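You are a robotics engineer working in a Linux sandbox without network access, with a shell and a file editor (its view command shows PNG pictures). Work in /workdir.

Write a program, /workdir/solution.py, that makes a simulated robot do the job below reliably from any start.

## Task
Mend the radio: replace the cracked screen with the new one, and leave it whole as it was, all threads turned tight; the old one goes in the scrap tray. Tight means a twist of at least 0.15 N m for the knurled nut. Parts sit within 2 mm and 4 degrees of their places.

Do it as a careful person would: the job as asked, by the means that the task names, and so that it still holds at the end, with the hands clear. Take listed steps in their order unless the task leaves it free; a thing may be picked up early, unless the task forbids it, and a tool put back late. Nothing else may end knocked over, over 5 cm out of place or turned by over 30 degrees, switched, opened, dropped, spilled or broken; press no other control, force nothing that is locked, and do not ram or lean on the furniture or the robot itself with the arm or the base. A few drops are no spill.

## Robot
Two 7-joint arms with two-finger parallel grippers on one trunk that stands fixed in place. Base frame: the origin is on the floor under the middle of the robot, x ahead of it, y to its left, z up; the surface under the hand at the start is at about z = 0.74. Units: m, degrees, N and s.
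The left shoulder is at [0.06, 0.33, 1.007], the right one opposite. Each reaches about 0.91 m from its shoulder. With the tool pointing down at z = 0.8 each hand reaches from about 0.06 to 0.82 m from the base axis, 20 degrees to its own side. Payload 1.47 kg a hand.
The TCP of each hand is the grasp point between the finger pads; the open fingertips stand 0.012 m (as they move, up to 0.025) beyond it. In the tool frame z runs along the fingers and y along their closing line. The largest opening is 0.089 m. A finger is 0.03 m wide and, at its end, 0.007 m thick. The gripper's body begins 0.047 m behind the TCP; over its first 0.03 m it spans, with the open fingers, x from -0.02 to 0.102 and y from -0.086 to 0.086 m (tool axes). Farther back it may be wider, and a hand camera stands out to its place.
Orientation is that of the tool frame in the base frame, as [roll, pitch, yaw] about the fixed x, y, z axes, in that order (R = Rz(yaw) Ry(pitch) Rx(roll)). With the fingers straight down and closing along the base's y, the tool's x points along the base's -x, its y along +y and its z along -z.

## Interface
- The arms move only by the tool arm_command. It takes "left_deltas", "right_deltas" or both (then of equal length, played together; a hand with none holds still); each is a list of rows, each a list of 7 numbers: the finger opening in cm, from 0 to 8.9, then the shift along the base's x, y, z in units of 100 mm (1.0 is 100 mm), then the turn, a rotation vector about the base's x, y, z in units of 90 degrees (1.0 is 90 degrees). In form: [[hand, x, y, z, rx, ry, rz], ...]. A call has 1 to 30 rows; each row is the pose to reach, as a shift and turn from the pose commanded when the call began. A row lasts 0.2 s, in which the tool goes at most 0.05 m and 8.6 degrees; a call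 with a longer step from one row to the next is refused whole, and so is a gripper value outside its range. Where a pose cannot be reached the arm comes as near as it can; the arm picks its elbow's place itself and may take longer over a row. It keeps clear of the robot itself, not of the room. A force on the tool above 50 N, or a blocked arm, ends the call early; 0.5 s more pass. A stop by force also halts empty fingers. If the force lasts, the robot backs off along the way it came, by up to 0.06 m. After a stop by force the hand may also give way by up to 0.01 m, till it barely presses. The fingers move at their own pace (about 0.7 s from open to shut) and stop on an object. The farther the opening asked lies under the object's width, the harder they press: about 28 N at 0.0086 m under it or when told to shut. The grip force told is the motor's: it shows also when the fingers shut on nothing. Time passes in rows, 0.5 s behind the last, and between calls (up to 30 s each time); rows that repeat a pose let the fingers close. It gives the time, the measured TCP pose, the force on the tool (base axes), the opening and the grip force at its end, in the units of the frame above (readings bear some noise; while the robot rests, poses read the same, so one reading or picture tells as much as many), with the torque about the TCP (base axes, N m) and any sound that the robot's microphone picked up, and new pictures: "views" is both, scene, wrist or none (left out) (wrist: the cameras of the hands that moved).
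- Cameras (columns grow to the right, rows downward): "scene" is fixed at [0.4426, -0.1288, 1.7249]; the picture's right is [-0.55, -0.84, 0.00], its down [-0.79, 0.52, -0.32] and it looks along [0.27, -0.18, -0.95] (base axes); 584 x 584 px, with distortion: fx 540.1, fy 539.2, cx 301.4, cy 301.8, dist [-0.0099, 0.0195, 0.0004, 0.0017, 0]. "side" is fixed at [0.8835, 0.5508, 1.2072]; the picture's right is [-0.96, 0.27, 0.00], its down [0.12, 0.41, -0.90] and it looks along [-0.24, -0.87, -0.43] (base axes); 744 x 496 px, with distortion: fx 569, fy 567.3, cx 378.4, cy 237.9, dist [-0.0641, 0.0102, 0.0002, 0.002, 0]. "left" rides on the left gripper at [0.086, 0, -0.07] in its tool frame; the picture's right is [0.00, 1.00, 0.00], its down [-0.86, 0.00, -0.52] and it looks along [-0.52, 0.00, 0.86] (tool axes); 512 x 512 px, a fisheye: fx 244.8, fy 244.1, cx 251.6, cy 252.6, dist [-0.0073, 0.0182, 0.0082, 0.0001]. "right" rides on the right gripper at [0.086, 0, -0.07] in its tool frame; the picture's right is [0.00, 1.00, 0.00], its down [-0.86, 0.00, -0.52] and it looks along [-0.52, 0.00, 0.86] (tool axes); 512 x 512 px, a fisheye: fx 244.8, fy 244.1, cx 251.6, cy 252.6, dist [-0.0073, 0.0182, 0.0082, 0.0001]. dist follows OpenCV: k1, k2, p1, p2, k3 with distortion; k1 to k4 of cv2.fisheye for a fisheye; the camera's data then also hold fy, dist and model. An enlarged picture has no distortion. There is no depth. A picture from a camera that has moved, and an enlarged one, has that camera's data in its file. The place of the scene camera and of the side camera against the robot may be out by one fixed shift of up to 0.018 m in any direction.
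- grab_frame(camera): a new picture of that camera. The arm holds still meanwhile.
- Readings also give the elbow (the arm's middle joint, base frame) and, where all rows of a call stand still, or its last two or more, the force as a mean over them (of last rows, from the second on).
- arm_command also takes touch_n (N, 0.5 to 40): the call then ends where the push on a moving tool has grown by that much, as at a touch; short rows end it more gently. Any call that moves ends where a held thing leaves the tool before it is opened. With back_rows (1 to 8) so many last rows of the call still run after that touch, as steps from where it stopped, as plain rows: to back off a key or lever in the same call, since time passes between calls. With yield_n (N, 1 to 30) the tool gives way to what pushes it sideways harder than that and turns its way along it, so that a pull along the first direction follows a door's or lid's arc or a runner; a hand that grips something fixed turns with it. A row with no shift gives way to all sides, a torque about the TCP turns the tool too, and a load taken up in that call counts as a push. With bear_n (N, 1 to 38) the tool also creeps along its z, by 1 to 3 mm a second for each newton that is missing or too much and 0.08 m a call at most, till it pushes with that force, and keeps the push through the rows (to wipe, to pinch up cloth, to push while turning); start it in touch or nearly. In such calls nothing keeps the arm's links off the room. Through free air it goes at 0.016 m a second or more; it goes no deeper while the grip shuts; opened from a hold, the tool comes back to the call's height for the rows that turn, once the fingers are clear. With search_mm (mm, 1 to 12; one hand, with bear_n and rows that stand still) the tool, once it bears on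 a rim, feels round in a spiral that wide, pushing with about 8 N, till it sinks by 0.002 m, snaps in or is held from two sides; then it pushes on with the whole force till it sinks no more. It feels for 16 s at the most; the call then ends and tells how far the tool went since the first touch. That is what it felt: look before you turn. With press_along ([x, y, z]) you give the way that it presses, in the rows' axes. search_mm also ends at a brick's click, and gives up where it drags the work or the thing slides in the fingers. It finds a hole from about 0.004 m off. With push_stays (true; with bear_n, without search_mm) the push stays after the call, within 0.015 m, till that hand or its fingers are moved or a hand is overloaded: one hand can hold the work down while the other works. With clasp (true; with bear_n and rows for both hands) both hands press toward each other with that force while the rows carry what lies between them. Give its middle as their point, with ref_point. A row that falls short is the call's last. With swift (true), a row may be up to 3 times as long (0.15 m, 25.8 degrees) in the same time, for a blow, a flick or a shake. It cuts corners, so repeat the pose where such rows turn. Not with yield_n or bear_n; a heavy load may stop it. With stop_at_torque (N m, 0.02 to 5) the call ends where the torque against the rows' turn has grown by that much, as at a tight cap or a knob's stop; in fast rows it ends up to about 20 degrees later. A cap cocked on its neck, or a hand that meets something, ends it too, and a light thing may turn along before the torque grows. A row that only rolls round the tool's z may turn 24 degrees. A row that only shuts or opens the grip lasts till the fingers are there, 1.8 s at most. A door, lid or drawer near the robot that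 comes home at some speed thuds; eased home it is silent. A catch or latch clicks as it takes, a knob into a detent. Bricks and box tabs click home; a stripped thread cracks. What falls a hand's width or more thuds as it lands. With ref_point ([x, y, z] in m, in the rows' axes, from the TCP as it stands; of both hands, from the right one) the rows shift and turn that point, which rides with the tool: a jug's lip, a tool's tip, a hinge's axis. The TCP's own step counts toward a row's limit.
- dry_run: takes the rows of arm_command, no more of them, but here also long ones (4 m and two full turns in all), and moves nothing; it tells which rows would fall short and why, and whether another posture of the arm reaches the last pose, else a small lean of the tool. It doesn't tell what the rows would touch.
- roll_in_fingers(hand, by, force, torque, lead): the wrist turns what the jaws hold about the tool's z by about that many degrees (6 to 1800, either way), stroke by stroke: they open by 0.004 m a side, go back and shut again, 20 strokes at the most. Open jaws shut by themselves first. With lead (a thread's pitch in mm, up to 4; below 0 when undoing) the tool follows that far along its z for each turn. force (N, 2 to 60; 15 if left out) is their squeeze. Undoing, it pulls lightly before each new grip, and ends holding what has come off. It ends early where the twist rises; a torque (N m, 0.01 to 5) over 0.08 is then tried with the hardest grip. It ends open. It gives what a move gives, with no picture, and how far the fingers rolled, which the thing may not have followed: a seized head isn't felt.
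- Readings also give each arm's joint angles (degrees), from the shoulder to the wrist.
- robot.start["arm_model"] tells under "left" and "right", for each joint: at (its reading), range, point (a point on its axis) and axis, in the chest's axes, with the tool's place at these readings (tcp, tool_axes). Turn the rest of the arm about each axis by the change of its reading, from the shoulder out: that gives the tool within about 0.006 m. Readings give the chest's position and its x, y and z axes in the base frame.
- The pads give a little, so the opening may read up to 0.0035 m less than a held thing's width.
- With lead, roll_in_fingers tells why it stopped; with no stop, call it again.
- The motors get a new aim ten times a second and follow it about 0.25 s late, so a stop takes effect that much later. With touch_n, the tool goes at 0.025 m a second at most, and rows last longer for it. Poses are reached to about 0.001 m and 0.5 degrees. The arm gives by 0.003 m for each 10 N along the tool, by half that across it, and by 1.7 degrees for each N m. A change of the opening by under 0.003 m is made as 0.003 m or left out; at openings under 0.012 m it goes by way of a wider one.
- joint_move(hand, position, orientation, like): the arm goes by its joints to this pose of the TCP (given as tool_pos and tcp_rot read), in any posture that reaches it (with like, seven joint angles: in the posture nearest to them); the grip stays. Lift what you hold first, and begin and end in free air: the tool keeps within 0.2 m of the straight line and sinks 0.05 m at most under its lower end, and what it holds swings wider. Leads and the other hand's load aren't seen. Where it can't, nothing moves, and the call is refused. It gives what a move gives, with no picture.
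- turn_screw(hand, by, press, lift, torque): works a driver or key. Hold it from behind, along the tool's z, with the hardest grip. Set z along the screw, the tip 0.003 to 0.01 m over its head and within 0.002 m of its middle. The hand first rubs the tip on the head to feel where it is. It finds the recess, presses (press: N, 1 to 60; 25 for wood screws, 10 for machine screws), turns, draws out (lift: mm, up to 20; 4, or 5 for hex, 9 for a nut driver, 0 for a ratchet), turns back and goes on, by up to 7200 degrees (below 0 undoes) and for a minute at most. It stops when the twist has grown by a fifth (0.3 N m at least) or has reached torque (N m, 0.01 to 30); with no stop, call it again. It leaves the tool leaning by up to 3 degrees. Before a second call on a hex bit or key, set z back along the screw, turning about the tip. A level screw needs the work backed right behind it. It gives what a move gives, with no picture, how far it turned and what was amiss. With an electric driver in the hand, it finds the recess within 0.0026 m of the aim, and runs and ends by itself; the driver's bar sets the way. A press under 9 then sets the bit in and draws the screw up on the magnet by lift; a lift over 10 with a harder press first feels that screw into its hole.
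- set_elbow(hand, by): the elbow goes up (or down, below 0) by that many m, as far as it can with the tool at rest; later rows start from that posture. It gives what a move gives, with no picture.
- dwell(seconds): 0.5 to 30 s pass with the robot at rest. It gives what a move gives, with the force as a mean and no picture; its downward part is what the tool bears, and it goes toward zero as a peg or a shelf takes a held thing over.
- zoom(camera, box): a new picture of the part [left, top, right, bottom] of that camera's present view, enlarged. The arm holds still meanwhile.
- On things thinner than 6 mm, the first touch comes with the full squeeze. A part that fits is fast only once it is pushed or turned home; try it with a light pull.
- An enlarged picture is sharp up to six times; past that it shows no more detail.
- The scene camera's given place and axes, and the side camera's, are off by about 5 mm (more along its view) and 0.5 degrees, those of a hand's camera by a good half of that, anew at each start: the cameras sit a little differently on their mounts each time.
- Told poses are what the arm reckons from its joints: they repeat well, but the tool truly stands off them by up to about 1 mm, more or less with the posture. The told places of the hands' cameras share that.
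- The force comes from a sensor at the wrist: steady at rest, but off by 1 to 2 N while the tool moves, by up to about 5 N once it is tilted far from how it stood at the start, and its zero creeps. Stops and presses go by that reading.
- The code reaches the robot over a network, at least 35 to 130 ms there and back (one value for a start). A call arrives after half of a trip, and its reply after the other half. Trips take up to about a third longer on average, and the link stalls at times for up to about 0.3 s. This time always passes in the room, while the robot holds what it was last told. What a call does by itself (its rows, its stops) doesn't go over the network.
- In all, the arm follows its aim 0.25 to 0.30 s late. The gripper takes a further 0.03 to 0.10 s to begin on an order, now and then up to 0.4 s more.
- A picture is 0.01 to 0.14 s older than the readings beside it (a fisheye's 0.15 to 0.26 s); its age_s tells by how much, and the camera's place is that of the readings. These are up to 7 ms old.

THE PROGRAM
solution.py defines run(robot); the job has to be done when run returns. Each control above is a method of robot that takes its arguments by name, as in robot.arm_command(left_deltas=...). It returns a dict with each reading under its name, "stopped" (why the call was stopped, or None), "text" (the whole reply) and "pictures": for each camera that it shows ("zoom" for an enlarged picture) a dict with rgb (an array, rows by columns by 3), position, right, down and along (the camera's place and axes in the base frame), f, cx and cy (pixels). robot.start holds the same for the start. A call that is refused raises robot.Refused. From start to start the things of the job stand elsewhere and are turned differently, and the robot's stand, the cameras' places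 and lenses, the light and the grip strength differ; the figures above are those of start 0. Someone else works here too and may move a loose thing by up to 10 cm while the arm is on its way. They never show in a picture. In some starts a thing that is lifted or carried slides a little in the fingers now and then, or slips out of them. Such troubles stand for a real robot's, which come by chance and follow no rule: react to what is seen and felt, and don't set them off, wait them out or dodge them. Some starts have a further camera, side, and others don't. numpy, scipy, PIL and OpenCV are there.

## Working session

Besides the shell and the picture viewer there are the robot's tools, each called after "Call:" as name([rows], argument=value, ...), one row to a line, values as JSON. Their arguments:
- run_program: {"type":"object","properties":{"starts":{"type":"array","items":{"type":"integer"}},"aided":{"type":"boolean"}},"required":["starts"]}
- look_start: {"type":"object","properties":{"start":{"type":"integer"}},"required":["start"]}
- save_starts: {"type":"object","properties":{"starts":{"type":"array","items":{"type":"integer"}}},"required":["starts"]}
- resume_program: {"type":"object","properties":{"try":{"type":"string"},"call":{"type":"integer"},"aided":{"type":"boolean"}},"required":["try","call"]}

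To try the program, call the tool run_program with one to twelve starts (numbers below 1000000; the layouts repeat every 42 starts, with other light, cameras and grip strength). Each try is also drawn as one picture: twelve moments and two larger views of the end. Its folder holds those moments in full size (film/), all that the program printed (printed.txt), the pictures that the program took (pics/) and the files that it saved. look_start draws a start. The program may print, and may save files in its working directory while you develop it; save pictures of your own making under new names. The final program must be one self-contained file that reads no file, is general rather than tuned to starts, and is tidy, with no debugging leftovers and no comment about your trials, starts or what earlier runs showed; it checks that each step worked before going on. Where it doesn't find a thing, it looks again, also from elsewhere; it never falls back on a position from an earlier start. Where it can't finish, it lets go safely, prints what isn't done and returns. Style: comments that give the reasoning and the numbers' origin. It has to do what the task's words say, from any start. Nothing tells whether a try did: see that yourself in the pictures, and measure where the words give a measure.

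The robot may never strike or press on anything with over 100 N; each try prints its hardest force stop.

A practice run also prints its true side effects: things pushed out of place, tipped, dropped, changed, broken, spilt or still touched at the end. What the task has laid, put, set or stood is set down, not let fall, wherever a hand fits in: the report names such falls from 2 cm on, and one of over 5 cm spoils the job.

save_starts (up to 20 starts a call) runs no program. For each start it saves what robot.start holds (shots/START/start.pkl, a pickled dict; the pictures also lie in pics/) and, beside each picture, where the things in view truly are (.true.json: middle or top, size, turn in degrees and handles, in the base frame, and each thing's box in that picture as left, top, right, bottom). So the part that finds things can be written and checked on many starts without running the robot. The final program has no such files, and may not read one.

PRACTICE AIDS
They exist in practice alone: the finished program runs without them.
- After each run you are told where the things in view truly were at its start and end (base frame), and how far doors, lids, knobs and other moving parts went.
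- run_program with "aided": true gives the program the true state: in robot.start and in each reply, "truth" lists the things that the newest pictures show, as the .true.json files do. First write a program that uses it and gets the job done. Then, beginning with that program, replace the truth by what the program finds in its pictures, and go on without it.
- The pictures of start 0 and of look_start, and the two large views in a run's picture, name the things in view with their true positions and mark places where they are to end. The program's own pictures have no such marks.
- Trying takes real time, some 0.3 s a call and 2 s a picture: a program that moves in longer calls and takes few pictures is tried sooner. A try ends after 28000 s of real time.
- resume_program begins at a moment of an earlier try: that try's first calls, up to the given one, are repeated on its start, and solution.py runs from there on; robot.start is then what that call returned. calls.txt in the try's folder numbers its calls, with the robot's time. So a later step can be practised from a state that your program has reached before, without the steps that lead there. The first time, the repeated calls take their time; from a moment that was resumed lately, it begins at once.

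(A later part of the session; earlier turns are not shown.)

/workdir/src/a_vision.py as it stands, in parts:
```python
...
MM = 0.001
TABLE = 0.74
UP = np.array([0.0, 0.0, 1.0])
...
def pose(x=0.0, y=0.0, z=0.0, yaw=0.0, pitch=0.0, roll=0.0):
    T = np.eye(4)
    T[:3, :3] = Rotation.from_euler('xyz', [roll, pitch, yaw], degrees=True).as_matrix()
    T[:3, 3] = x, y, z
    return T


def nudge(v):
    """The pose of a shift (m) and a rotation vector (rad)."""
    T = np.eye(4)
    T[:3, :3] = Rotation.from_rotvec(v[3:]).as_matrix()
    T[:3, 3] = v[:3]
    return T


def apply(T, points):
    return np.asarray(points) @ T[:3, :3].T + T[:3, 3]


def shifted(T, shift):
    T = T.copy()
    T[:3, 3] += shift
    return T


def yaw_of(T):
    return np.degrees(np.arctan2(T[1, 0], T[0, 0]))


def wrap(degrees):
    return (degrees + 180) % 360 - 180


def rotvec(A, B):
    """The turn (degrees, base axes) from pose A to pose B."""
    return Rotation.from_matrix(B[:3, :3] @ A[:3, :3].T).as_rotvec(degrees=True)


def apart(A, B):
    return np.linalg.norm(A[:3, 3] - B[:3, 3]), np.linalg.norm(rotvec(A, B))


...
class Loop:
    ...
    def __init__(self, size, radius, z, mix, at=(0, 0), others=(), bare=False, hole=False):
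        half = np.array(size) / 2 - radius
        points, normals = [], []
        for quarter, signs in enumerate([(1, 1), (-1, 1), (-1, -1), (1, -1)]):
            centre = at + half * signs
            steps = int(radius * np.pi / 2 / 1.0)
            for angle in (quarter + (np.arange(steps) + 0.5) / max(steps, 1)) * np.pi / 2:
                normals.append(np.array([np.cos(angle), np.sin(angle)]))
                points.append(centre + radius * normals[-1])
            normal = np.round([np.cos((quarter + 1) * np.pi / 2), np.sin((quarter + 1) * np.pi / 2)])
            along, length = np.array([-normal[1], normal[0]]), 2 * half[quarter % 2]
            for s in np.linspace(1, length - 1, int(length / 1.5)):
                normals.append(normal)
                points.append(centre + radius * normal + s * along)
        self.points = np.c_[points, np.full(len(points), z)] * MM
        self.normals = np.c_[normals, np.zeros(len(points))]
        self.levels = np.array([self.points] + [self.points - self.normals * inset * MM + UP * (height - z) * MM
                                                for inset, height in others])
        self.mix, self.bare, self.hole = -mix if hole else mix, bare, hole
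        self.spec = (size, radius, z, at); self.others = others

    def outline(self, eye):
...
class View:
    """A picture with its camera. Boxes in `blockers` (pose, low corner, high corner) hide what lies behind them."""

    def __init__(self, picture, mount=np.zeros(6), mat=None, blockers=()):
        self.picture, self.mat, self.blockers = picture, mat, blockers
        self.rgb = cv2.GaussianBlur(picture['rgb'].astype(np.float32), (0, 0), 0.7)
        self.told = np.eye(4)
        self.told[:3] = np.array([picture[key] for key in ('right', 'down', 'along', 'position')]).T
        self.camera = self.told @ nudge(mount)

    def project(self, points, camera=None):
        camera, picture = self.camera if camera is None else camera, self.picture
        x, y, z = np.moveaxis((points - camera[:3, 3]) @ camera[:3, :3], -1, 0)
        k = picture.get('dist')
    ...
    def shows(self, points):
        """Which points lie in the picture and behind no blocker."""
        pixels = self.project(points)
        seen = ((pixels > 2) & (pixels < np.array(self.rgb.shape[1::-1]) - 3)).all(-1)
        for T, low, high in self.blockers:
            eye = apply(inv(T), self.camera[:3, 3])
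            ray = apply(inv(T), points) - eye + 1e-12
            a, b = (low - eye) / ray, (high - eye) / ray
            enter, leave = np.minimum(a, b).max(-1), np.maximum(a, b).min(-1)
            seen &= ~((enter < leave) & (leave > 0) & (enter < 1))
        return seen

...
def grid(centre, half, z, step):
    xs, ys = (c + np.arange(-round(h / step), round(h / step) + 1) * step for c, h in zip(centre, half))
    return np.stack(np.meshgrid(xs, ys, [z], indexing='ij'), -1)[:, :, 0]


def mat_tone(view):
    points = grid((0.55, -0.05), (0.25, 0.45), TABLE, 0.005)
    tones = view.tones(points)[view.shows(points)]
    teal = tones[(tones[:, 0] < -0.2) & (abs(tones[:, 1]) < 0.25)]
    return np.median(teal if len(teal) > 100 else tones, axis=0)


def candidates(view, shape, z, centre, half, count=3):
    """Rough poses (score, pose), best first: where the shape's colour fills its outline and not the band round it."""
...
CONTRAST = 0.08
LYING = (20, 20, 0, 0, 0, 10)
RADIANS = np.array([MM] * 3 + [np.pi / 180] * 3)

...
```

View /workdir/v/m.png

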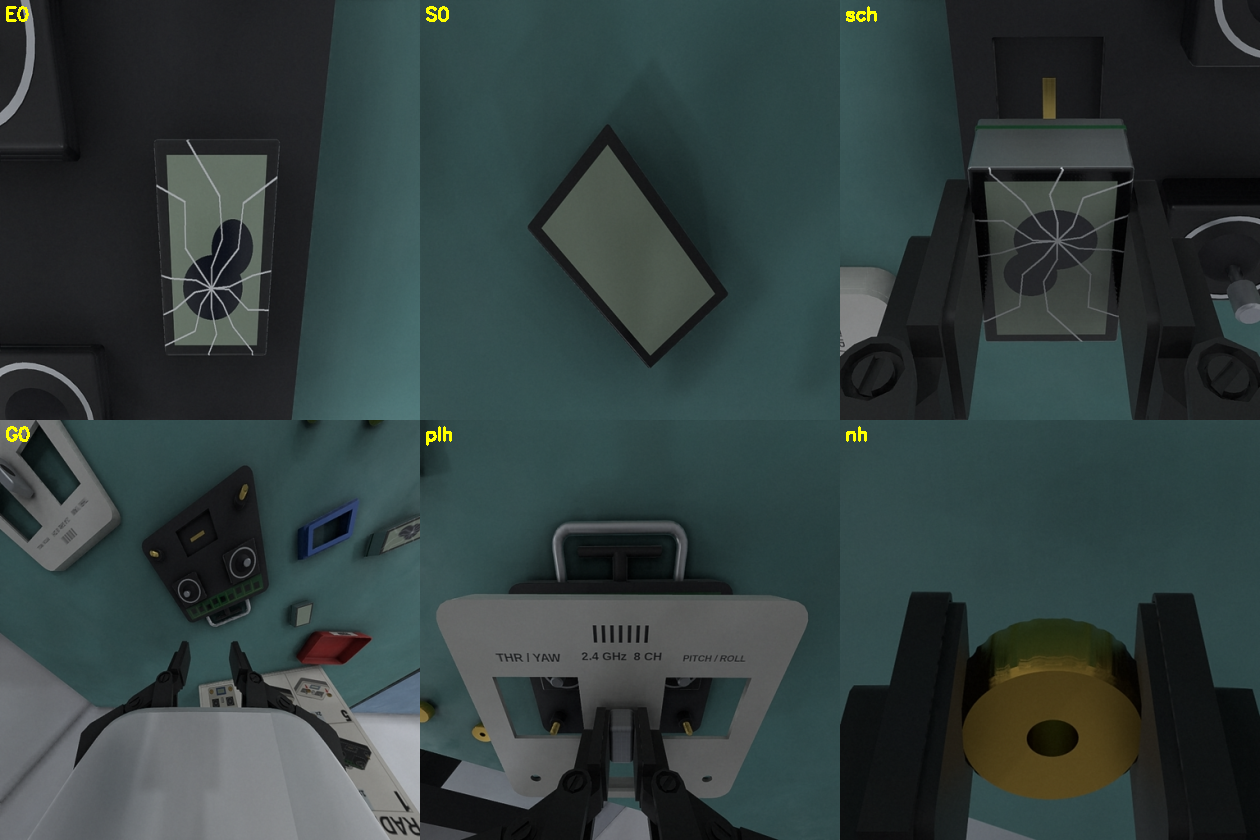

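```bash
cd /workdir && cp src/a_vision.py dev/a_vision_old.py && python - <<'E'
import re
s=open('src/a_vision.py').read()
s=s.replace("        self.spec = (size, radius, z, at); self.others = others\n","")
s=s.replace('''    def __init__(self, picture, mount=np.zeros(6), mat=None, blockers=()):
        self.picture, self.mat, self.blockers = picture, mat, blockers
        self.rgb = cv2.GaussianBlur(picture['rgb'].astype(np.float32), (0, 0), 0.7)
        self.told = np.eye(4)
        self.told[:3] = np.array([picture[key] for key in ('right', 'down', 'along', 'position')]).T
        self.camera = self.told @ nudge(mount)

    def project(self, points, camera=None):
        camera, picture = self.camera if camera is None else camera, self.picture
''','''    def __init__(self, picture, camera=None, mat=None, blockers=()):
        self.picture, self.blockers = picture, blockers
        self.rgb = cv2.GaussianBlur(picture['rgb'].astype(np.float32), (0, 0), 0.7)
        told = np.array([picture[key] for key in ('right', 'down', 'along', 'position')]).T
        self.camera = np.r_[told, [[0, 0, 0, 1]]] if camera is None else camera
        self.mat = self.mat_tone() if mat is None else mat

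    def mat_tone(self):
        points = grid((0.55, -0.05), (0.25, 0.45), TABLE, 0.005)
        tones = self.tones(points)[self.shows(points)]
        teal = tones[(tones[:, 0] < -0.2) & (abs(tones[:, 1]) < 0.25)]
        return np.median(teal if len(teal) > 100 else tones, axis=0)

    def project(self, points):
        camera, picture = self.camera, self.picture
''')
s=s.replace('''def mat_tone(view):
    points = grid((0.55, -0.05), (0.25, 0.45), TABLE, 0.005)
    tones = view.tones(points)[view.shows(points)]
    teal = tones[(tones[:, 0] < -0.2) & (abs(tones[:, 1]) < 0.25)]
    return np.median(teal if len(teal) > 100 else tones, axis=0)


''','')
s=s.replace('''        pixels = self.project(points)
        seen = ((pixels > 2) & (pixels < np.array(self.rgb.shape[1::-1]) - 3)).all(-1)
''','''        pixels = self.project(points)
        seen = ((pixels > 2) & (pixels < np.array(self.rgb.shape[1::-1]) - 3)).all(-1)
        seen &= (points - self.camera[:3, 3]) @ self.camera[:3, 2] > 0
''')
s=s.replace("LYING = (20, 20, 0, 0, 0, 10)\n","LYING, FREE = (20, 20, 0, 0, 0, 10), (4, 4, 4, 4, 4, 4)\n")
open('src/a_vision.py','w').write(s)
E
cat > src/b_arm.py <<'E'


# ---------------------------------------------------------------- one arm

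class Trouble(Exception):
    """A step went wrong; a fresh look and another try may mend it."""


CAMERA = pose(0.086, 0, -0.07, 90, 0, -31.2)
TIP = 0.024
CLEAR = 0.816
ROLL_SHARE = 0.92


def hand(x, y, z, yaw, tilt=0.0):
    """The tool pointing down, camera toward `yaw`, with the fingertips swung that way by `tilt`."""
    return pose(x, y, z, yaw, -tilt, 180)


class Arm:
    def __init__(self, robot, readings, side):
        self.robot, self.readings, self.side = robot, readings, side
        self.sense = 1 if side == 'left' else -1
        self.shoulder = np.array([0.06, 0.33 * self.sense, 1.007])
        self.aim, self.opening = self.tool, min(self.read('grip_width'), 0.089)
        self.part = self.held = self.bias = None
        self.mount = np.zeros(6)
        self.first_view = View(robot.start['pictures'][side], self.camera, blockers=self.blockers())

    def read(self, name):
        return self.readings[f'{self.side}_{name}']

    @property
    def tool(self):
        return pose(*self.read('tool_pos'), *self.read('tcp_rot')[::-1])

    @property
    def camera(self):
        return self.tool @ CAMERA @ nudge(self.mount)

    @property
    def wrist(self):
        return self.read('joint angles')[6]

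    def outward(self, T):
        return np.degrees(np.arctan2(T[1, 3] - self.shoulder[1], T[0, 3] - self.shoulder[0]))

    def reaches(self, T):
        arm = self.shoulder - apply(T, [0, 0, -0.247])
        axial = arm @ T[:3, 2]
        stretch = np.hypot(axial, np.sqrt(max(arm @ arm - axial ** 2, 0)) - 0.076)
        return stretch < 0.635 and abs(wrap(yaw_of(T) - self.outward(T))) < 150

    def above(self, T, held=None):
        """T, raised if need be till the fingertips and a part held at `held` pass over the radio."""
        held = self.held if held is None else held
        lowest = T[2, 3] - TIP - 4 * MM
        if held is not None:
            lowest = min(lowest, (T @ held)[2, 3])
        return shifted(T, UP * max(CLEAR - lowest, 0))

    def send(self, steps, **options):
        """Plays (shift, turn) steps from the commanded pose and keeps track of it. Returns why it stopped early."""
        rows = [np.r_[100 * self.opening, 10 * shift, turn / 90].tolist() for shift, turn in steps]
        self.readings.update(self.robot.arm_command(**{f'{self.side}_deltas': rows}, **options))
        stopped, (shift, turn) = self.readings['stopped'], steps[-1]
        if stopped and "row's line" in stopped and shift.any():
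            self.aim = shifted(self.aim, shift * ((self.tool - self.aim)[:3, 3] @ shift) / (shift @ shift))
        elif stopped or 'bear_n' in options:
            self.aim = self.tool
        else:
            self.aim = moved(self.aim, shift, turn)
        if self.part and self.read('grip_width') < self.part.width - 4 * MM:
            part, self.part = self.part, None
            part.pose, part.lost, self.held = self.tool @ self.held, True, None
            raise Trouble(f'the {part.name} slipped out of the fingers')
        return stopped

    def move(self, T, step=0.04, rest=0, spin=0.0, **options):
        """Goes straight to T, turning by `spin` about the vertical on the way, and rests there for some rows."""
        start = self.aim
        shift, turn = (T - start)[:3, 3], rotvec(start, moved(T, np.zeros(3), -spin * UP))
        count = int(max(np.linalg.norm(shift) / step, (abs(spin) + np.linalg.norm(turn)) / 8)) + 1
        shares = np.r_[np.arange(1, count + 1) / count, np.ones(rest)]
        path = [moved(moved(start, shift * s, turn * s), np.zeros(3), spin * s * UP) for s in shares]
        for first in range(0, len(path), 22):
            steps = [((P - self.aim)[:3, 3], rotvec(self.aim, P)) for P in path[first:first + 22]]
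            stopped = self.send(steps, **options)
            if stopped:
                return stopped
        return None

    def rise(self, height, **options):
        return self.move(shifted(self.aim, UP * height), **options)

    def go(self, T):
        """Travels through free air to T and settles there."""
        clear = self.above(self.aim)
        if clear[2, 3] > self.aim[2, 3] + 3 * MM:
            self.move(clear, step=0.015)
        for _ in range(3):
            spin = wrap(yaw_of(T) - yaw_of(self.aim))
            wrist = self.wrist + self.sense * (spin - self.outward(T) + self.outward(self.aim))
            if abs(wrist) > 180:
                spin -= self.sense * np.sign(wrist) * 360
            self.move(T, step=0.025 if self.part else 0.04, rest=3, spin=spin)
            distance, angle = apart(self.aim, self.tool)
            share = 0.3 if distance < 2 * MM and angle < 1.5 else 1
            self.aim = moved(self.aim, share * (self.tool - self.aim)[:3, 3], share * rotvec(self.aim, self.tool))
            if share < 1 and apart(self.aim, T)[0] < 2 * MM:
                return
        raise Trouble(f'the {self.side} arm did not get where it was sent')

    def lower(self, T, force, step):
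        """Goes down to T unless it meets something; a touch is tried twice, since the moving sensor is noisy."""
        height = np.inf
        while self.move(T, step=step, touch_n=force):
            if self.tool[2, 3] > height - 1.5 * MM:
                return False
            height = self.tool[2, 3]
        return True

    def roll(self, degrees, per_row=23.9, **options):
        """Turns about the tool's axis, anticlockwise as seen from above."""
        count, axis = int(abs(degrees) / per_row) + 1, -self.aim[:3, 2]
        return self.send([(np.zeros(3), axis * degrees * (i + 1) / count) for i in range(count)], **options)

    def wind(self, wrist):
        self.roll(self.sense * (wrist - self.wrist) / ROLL_SHARE)

    def set_fingers(self, opening):
        self.opening = opening
        self.send([(np.zeros(3), np.zeros(3))])

    def shut_on(self, part):
        self.set_fingers(0.0)
        if abs(self.read('grip_width') - part.width) > 3 * MM:
            self.set_fingers(part.opening)
            raise Trouble(f'the fingers did not shut on the {part.name}')

    def let_go(self):
        part, self.part = self.part, None
        part.pose, self.held = self.tool @ self.held, None
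        self.set_fingers(part.opening)

    def tug(self):
        """Pulls lightly on what the fingers hold. Returns whether it is fast."""
        start, before = self.aim, self.read('ft_force')[2]
        self.rise(3 * MM, rest=2)
        fast = self.read('ft_force')[2] < min(before, self.idle) - 2 or self.read('ft_force')[2] < self.idle - 2.5
        if fast:
            self.move(start)
        return fast

    def blockers(self):
        tool, gap = self.tool, self.read('grip_width') / 2 - MM
        boxes = [(tool, np.array([-0.04, -0.086, -0.15]), np.array([0.04, 0.086, -0.047]))]
        for T in (tool, tool @ pose(yaw=180)):
            boxes += [(T, np.array([-0.017, gap, -0.03]), np.array([0.017, gap + 0.015, 0.026])),
                      (T, np.array([-0.02, gap, -0.07]), np.array([0.02, gap + 0.041, -0.008]))]
        return boxes

    def view(self, shape=None, T=None, margin=8 * MM, past_part=True):
        """A picture from the hand's camera, enlarged round the shape at T if one is given."""
        blockers, first = self.blockers(), self.first_view
        if self.part and past_part:
            size = self.part.shape.size * [0.5, 0.5, 1] + 2 * MM
            blockers.append((self.tool @ self.held, size * [-1, -1, 0], size))
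        if shape is None:
            picture = self.robot.grab_frame(camera=self.side)['pictures'][self.side]
        else:
            rim = np.concatenate([loop.levels + loop.normals * margin for loop in shape.loops], None).reshape(-1, 3)
            pixels = np.clip(View(first.picture, self.camera, first.mat).project(apply(T, rim)), 50, 462)
            middle, half = (pixels.max(0) + pixels.min(0)) / 2, max(np.ptp(pixels, axis=0).max() / 2, 43)
            box = np.clip(np.r_[middle - half, middle + half], 0, 512).astype(int).tolist()
            picture = self.robot.zoom(camera=self.side, box=box)['pictures']['zoom']
        return View(picture, self.camera, first.mat, blockers)

    def viewpoint(self, shape, T):
        """A pose from which the shape is seen whole and clear of the fingers, leaning no more than the reach asks."""
        back, height = (0.015, 0.14) if shape.radius > 0.05 else (0.04, 0.09)
        for tilt in range(0, 61, 5):
            P = hand(*T[:2, 3], T[2, 3] + shape.top, self.outward(T), tilt) @ pose(-back, 0, -height)
            P = P @ pose(z=(P - self.above(P))[2, 3] / np.cos(np.radians(tilt)))
            if self.reaches(P):
                return P
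        return None
E
python - <<'E'
s=open('/workdir/src/a_vision.py').read()
s=s.replace('''def yaw_of(T):''','''def moved(T, shift, turn):
    """T shifted, and turned about its own origin by a rotation vector (degrees), both in base axes."""
    T = shifted(T, shift)
    T[:3, :3] = Rotation.from_rotvec(turn, degrees=True).as_matrix() @ T[:3, :3]
    return T


def yaw_of(T):''')
open('/workdir/src/a_vision.py','w').write(s)
E
cut -c1-200 runs/010_start0/printed.txt | head -70
```

```text
above t=6.9 [0.5414, -0.2929, 0.85] [180.0, 0.3, 26.9] F [0.2, 0.1, 0.0] M [-0.02, 0.02, 0.01] w 0.0396 0.1 j7 -4.7 | 
wound t=9.0 [0.541, -0.2926, 0.8498] [-179.9, 0.0, -127.7] F [-0.4, 0.1, -0.1] M [-0.02, -0.05, 0.0] w 0.0396 0.2 j7 139.4 | 
grip t=11.2 [0.5416, -0.2928, 0.8106] [-179.9, -0.1, -127.7] F [0.8, -0.8, 0.0] M [0.0, -0.01, -0.01] w 0.0244 28.5 j7 143.3 | 
turned t=14.5 [0.5415, -0.2934, 0.8111] [-179.9, 0.1, 172.5] F [-2.0, -0.2, 1.1] M [-0.09, 0.04, -0.02] w 0.0244 28.2 j7 -128.2 | 
back t=19.7 [0.5408, -0.2925, 0.811] [179.9, 0.1, -127.7] F [0.0, 0.1, -0.2] M [-0.01, -0.01, 0.0] w 0.0363 0.1 j7 143.0 | 
grip t=21.0 [0.5412, -0.2928, 0.8112] [180.0, 0.1, -127.7] F [-0.4, 0.1, -0.1] M [0.01, -0.01, 0.0] w 0.0244 27.7 j7 143.0 | 
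turned t=24.3 [0.5404, -0.2933, 0.8117] [-179.9, 0.0, 172.5] F [-3.9, -1.3, 1.8] M [0.02, 0.0, -0.01] w 0.0241 28.0 j7 -128.2 | 
back t=29.9 [0.541, -0.2931, 0.8118] [-179.8, 0.2, -127.8] F [0.0, 0.5, -0.1] M [-0.07, -0.01, 0.0] w 0.0359 0.0 j7 143.2 | 
grip t=31.0 [0.5407, -0.2929, 0.8119] [-179.9, 0.2, -127.8] F [-1.2, 1.0, 0.2] M [-0.01, 0.02, 0.0] w 0.0248 27.9 j7 143.2 | 
turned t=34.2 [0.5403, -0.2933, 0.8126] [-179.8, -0.1, 172.4] F [-5.1, -0.5, 2.4] M [-0.09, 0.08, -0.02] w 0.0248 27.9 j7 -128.2 | 
back t=39.8 [0.5415, -0.2929, 0.8127] [180.0, 0.1, -127.9] F [0.2, 0.1, 0.0] M [-0.02, 0.03, 0.0] w 0.0359 0.0 j7 143.2 | 
grip t=40.9 [0.5412, -0.2927, 0.8127] [179.9, 0.0, -127.8] F [-1.1, 0.7, 0.4] M [-0.02, 0.02, -0.01] w 0.0248 28.3 j7 143.2 | 
turned t=44.2 [0.5411, -0.2934, 0.8134] [-179.8, 0.0, 172.5] F [-2.9, -1.2, 2.7] M [-0.03, 0.07, -0.02] w 0.0248 27.4 j7 -128.3 | 
back t=49.4 [0.5408, -0.2925, 0.8134] [180.0, 0.0, -127.9] F [0.0, 0.1, 0.0] M [-0.02, 0.0, 0.0] w 0.0355 0.0 j7 143.1 | 
grip t=50.4 [0.5416, -0.2923, 0.8137] [179.9, 0.0, -127.8] F [-1.1, 2.0, 0.7] M [0.0, 0.03, 0.02] w 0.0241 27.6 j7 143.0 | 
turned t=53.7 [0.5414, -0.2937, 0.814] [-179.9, 0.0, 172.5] F [-1.1, -0.5, 3.0] M [-0.08, -0.02, 0.02] w 0.0241 28.3 j7 -128.5 | 
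back t=58.9 [0.5414, -0.2933, 0.8145] [179.8, 0.2, -127.4] F [0.0, 0.3, 0.0] M [-0.04, 0.0, 0.0] w 0.0359 0.0 j7 142.1 | 
grip t=60.1 [0.5409, -0.2933, 0.8143] [179.8, 0.0, -127.6] F [-1.6, 0.5, -0.1] M [-0.04, 0.04, 0.01] w 0.0248 27.7 j7 142.4 | 
turned t=63.4 [0.5404, -0.2932, 0.8149] [-179.8, -0.1, 172.8] F [-5.7, -1.3, 2.5] M [-0.03, 0.05, -0.03] w 0.0248 27.9 j7 -128.7 | 
pull t=64.9 [0.5411, -0.2925, 0.8156] [-179.9, -0.3, 172.7] F [-2.3, 1.5, -3.9] M [0.04, 0.07, 0.02] w 0.0248 27.2 j7 -128.7 | 
back t=71.5 [0.541, -0.2933, 0.8147] [-180.0, 0.2, -127.6] F [0.1, 0.4, -0.1] M [-0.06, 0.01, 0.0] w 0.0359 0.0 j7 142.7 | 
grip t=72.8 [0.5407, -0.2931, 0.8147] [-180.0, 0.1, -127.6] F [-1.1, 1.4, 0.2] M [-0.05, 0.05, 0.0] w 0.0248 27.6 j7 142.7 | 
turned t=76.1 [0.539, -0.2936, 0.8152] [-179.9, -0.2, 172.5] F [-5.9, 1.2, 1.6] M [-0.05, 0.08, -0.03] w 0.0248 27.9 j7 -128.9 | 
pull t=77.5 [0.5395, -0.293, 0.8156] [-179.8, -0.3, 172.5] F [-3.3, 2.3, -2.6] M [-0.1, 0.11, -0.01] w 0.0248 27.8 j7 -128.9 | 
back t=84.0 [0.5417, -0.2927, 0.8159] [179.9, 0.2, -127.8] F [0.1, 0.4, 0.0] M [-0.06, 0.01, -0.01] w 0.0355 0.1 j7 141.6 | 
grip t=85.1 [0.5412, -0.2922, 0.816] [179.8, 0.2, -127.7] F [-1.6, 1.8, 0.4] M [-0.03, 0.06, 0.01] w 0.0241 28.0 j7 141.5 | 
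turned t=88.5 [0.5413, -0.2926, 0.816] [179.9, 0.0, 172.2] F [0.0, 0.2, 0.3] M [-0.04, 0.0, 0.01] w 0.0241 27.7 j7 -128.9 | 
pull t=89.9 [0.5413, -0.293, 0.818] [179.8, 0.0, 172.2] F [0.2, 0.3, 0.0] M [-0.05, 0.02, 0.01] w 0.0241 27.9 j7 -129.1 | 
lifted t=91.4 [0.541, -0.2925, 0.8488] [179.8, 0.0, 172.2] F [0.0, 0.3, 0.0] M [-0.05, 0.0, 0.0] w 0.0241 27.9 j7 -130.4 | 
   truth [('radio body', [0.632, -0.317, 0.773], -63.0, 0), ('knurled nut', [0.541, -0.292, 0.827], 173.0, 0), ('knurled nut', [0.599, -0.406, 0.789], -63.0, 0)]
low t=97.2 [0.4603, -0.2194, 0.7806] [179.8, 0.0, 27.1] F [-0.1, 0.5, 0.2] M [-0.07, -0.02, 0.0] w 0.0241 27.9 j7 12.1 | 
down t=99.1 [0.4601, -0.2197, 0.7683] [179.8, 0.0, 27.0] F [-0.1, 0.2, 1.5] M [-0.07, 0.04, 0.01] w 0.0241 27.9 j7 14.2 | stopped in row 6 (right hand): the force on the tool changed by as much as was
   truth [('radio body', [0.632, -0.317, 0.773], -63.0, 0), ('knurled nut', [0.46, -0.219, 0.747], 28.0, 0), ('knurled nut', [0.599, -0.406, 0.789], -63.0, 0)]
above t=103.7 [0.5996, -0.4054, 0.8495] [-179.9, 0.0, 27.2] F [0.4, 0.6, 0.4] M [-0.08, 0.03, -0.01] w 0.04 0.0 j7 -13.1 | 
wound t=105.7 [0.5998, -0.4057, 0.8502] [180.0, 0.1, -136.4] F [0.2, 0.5, 0.0] M [-0.07, 0.02, 0.0] w 0.04 0.0 j7 137.1 | 
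grip t=108.1 [0.5992, -0.4063, 0.8101] [-179.9, 0.1, -136.1] F [1.2, 0.0, 0.3] M [-0.08, 0.0, -0.03] w 0.0241 27.7 j7 138.1 | 
turned t=111.4 [0.5988, -0.4065, 0.8109] [-179.8, 0.1, 164.1] F [-2.9, -0.8, 1.7] M [-0.12, 0.22, 0.01] w 0.0237 27.9 j7 -135.9 | 
back t=117.0 [0.5991, -0.4061, 0.8109] [179.9, 0.2, -135.9] F [0.2, 0.4, 0.0] M [-0.06, 0.01, 0.0] w 0.0359 0.1 j7 138.1 | 
grip t=118.3 [0.5992, -0.4063, 0.8109] [180.0, 0.2, -135.9] F [0.6, 0.0, 0.0] M [-0.1, -0.01, 0.0] w 0.0248 28.1 j7 138.2 | 
turned t=121.5 [0.599, -0.4064, 0.8116] [-179.8, 0.2, 164.0] F [-3.0, -0.2, 1.6] M [-0.08, 0.1, 0.01] w 0.0248 27.6 j7 -135.9 | 
back t=126.7 [0.5993, -0.4063, 0.8117] [179.9, -0.1, -136.1] F [0.3, 0.4, 0.0] M [-0.06, 0.03, 0.0] w 0.0355 0.1 j7 138.6 | 
grip t=127.8 [0.599, -0.4062, 0.8118] [179.8, -0.2, -136.1] F [-1.2, 0.7, 0.5] M [-0.05, 0.05, 0.0] w 0.0248 27.6 j7 138.5 | 
turned t=131.1 [0.5989, -0.4065, 0.8124] [-180.0, -0.1, 164.1] F [-2.8, 0.5, 1.4] M [-0.05, 0.11, -0.03] w 0.0248 28.3 j7 -136.1 | 
back t=136.3 [0.5993, -0.4057, 0.8126] [179.8, 0.1, -135.9] F [0.1, 0.4, 0.2] M [-0.06, 0.01, 0.0] w 0.0355 0.1 j7 138.3 | 
grip t=137.3 [0.5994, -0.4058, 0.8126] [179.9, 0.1, -135.9] F [0.2, 0.1, 0.3] M [-0.04, 0.0, 0.0] w 0.0237 27.7 j7 138.3 | 
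turned t=140.6 [0.5993, -0.4068, 0.8134] [-180.0, 0.2, 163.8] F [0.2, -1.2, 2.2] M [-0.08, 0.02, 0.03] w 0.0237 28.1 j7 -135.6 | 
back t=145.8 [0.5995, -0.4063, 0.8133] [-180.0, 0.0, -136.0] F [0.3, 0.4, 0.1] M [-0.07, 0.04, 0.0] w 0.0359 0.1 j7 138.6 | 
grip t=146.9 [0.5994, -0.4062, 0.8133] [179.9, 0.0, -136.0] F [-0.1, 0.6, 0.2] M [-0.05, 0.04, -0.01] w 0.0248 27.6 j7 138.6 | 
turned t=150.2 [0.5991, -0.4065, 0.8141] [-179.9, 0.1, 164.2] F [-2.6, -0.3, 1.9] M [0.0, 0.14, -0.01] w 0.0248 28.3 j7 -136.0 | 
back t=155.5 [0.5991, -0.4059, 0.8137] [179.9, 0.0, -136.1] F [0.3, 0.3, 0.0] M [-0.04, 0.04, 0.0] w 0.0355 0.1 j7 138.3 | 
grip t=156.6 [0.5992, -0.4061, 0.8138] [-180.0, 0.0, -136.1] F [0.8, 0.0, 0.0] M [-0.04, 0.03, 0.01] w 0.0248 28.2 j7 138.3 | 
turned t=159.9 [0.5989, -0.4066, 0.8147] [180.0, 0.1, 164.3] F [-2.2, -0.7, 1.4] M [0.0, 0.11, -0.02] w 0.0248 27.7 j7 -136.0 | 
pull t=161.3 [0.5995, -0.4064, 0.8154] [-179.8, 0.2, 164.0] F [-0.1, -1.6, -3.7] M [-0.1, 0.09, 0.03] w 0.0248 27.9 j7 -135.7 | 
back t=167.5 [0.5995, -0.4062, 0.815] [-180.0, 0.1, -136.0] F [0.5, 0.2, 0.0] M [-0.03, 0.06, 0.0] w 0.0359 0.1 j7 138.5 | 
grip t=168.8 [0.599, -0.4062, 0.8153] [-180.0, 0.1, -136.0] F [-0.4, 0.3, 2.6] M [-0.09, 0.05, 0.0] w 0.0237 27.3 j7 138.5 | 
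turned t=172.1 [0.5988, -0.4062, 0.8161] [-179.9, 0.0, 163.7] F [-1.2, -1.1, 3.4] M [-0.05, 0.07, -0.02] w 0.0237 27.5 j7 -135.6 | 
pull t=173.5 [0.599, -0.4061, 0.8165] [-179.8, 0.0, 163.7] F [-0.3, -2.1, -3.6] M [-0.12, 0.07, 0.03] w 0.0237 27.2 j7 -135.6 | 
back t=179.6 [0.5993, -0.4062, 0.8147] [179.9, 0.1, -136.0] F [0.3, 0.1, -0.1] M [-0.01, 0.04, 0.01] w 0.0359 0.1 j7 138.6 | 
grip t=180.6 [0.5991, -0.4064, 0.8153] [180.0, 0.1, -136.1] F [0.2, -0.3, 0.1] M [-0.05, 0.06, 0.0] w 0.0248 28.0 j7 138.6 | 
turned t=183.9 [0.5989, -0.406, 0.8154] [179.9, 0.0, 163.9] F [0.6, -0.1, 0.1] M [-0.01, 0.11, 0.01] w 0.0248 27.5 j7 -135.8 | 
pull t=185.4 [0.5987, -0.406, 0.8188] [179.9, 0.1, 164.0] F [0.4, 0.3, 0.0] M [-0.04, 0.05, 0.0] w 0.0248 27.6 j7 -135.9 | 
lifted t=186.8 [0.5992, -0.4061, 0.8485] [179.9, 0.1, 164.0] F [0.5, 0.3, 0.2] M [-0.05, 0.08, 0.0] w 0.0248 28.2 j7 -137.2 | 
   truth [('radio body', [0.632, -0.317, 0.773], -63.0, 0), ('knurled nut', [0.46, -0.219, 0.747], 28.0, 0), ('knurled nut', [0.6, -0.406, 0.828], 175.0, 0)]
low t=192.3 [0.4598, -0.1493, 0.7803] [180.0, 0.0, 27.1] F [0.4, 0.5, -0.1] M [-0.06, 0.05, 0.01] w 0.0244 27.7 j7 23.3 | 
down t=194.2 [0.4601, -0.1497, 0.7676] [180.0, 0.1, 27.1] F [0.4, 0.0, 0.5] M [-0.06, 0.06, 0.0] w 0.0244 27.9 j7 24.9 | stopped in row 6 (right hand): the force on the tool changed by as much as was 
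   truth [('radio body', [0.632, -0.317, 0.773], -63.0, 0), ('knurled nut', [0.46, -0.219, 0.747], 28.0, 0), ('knurled nut', [0.46, -0.149, 0.747], 21.0, 0)]
```

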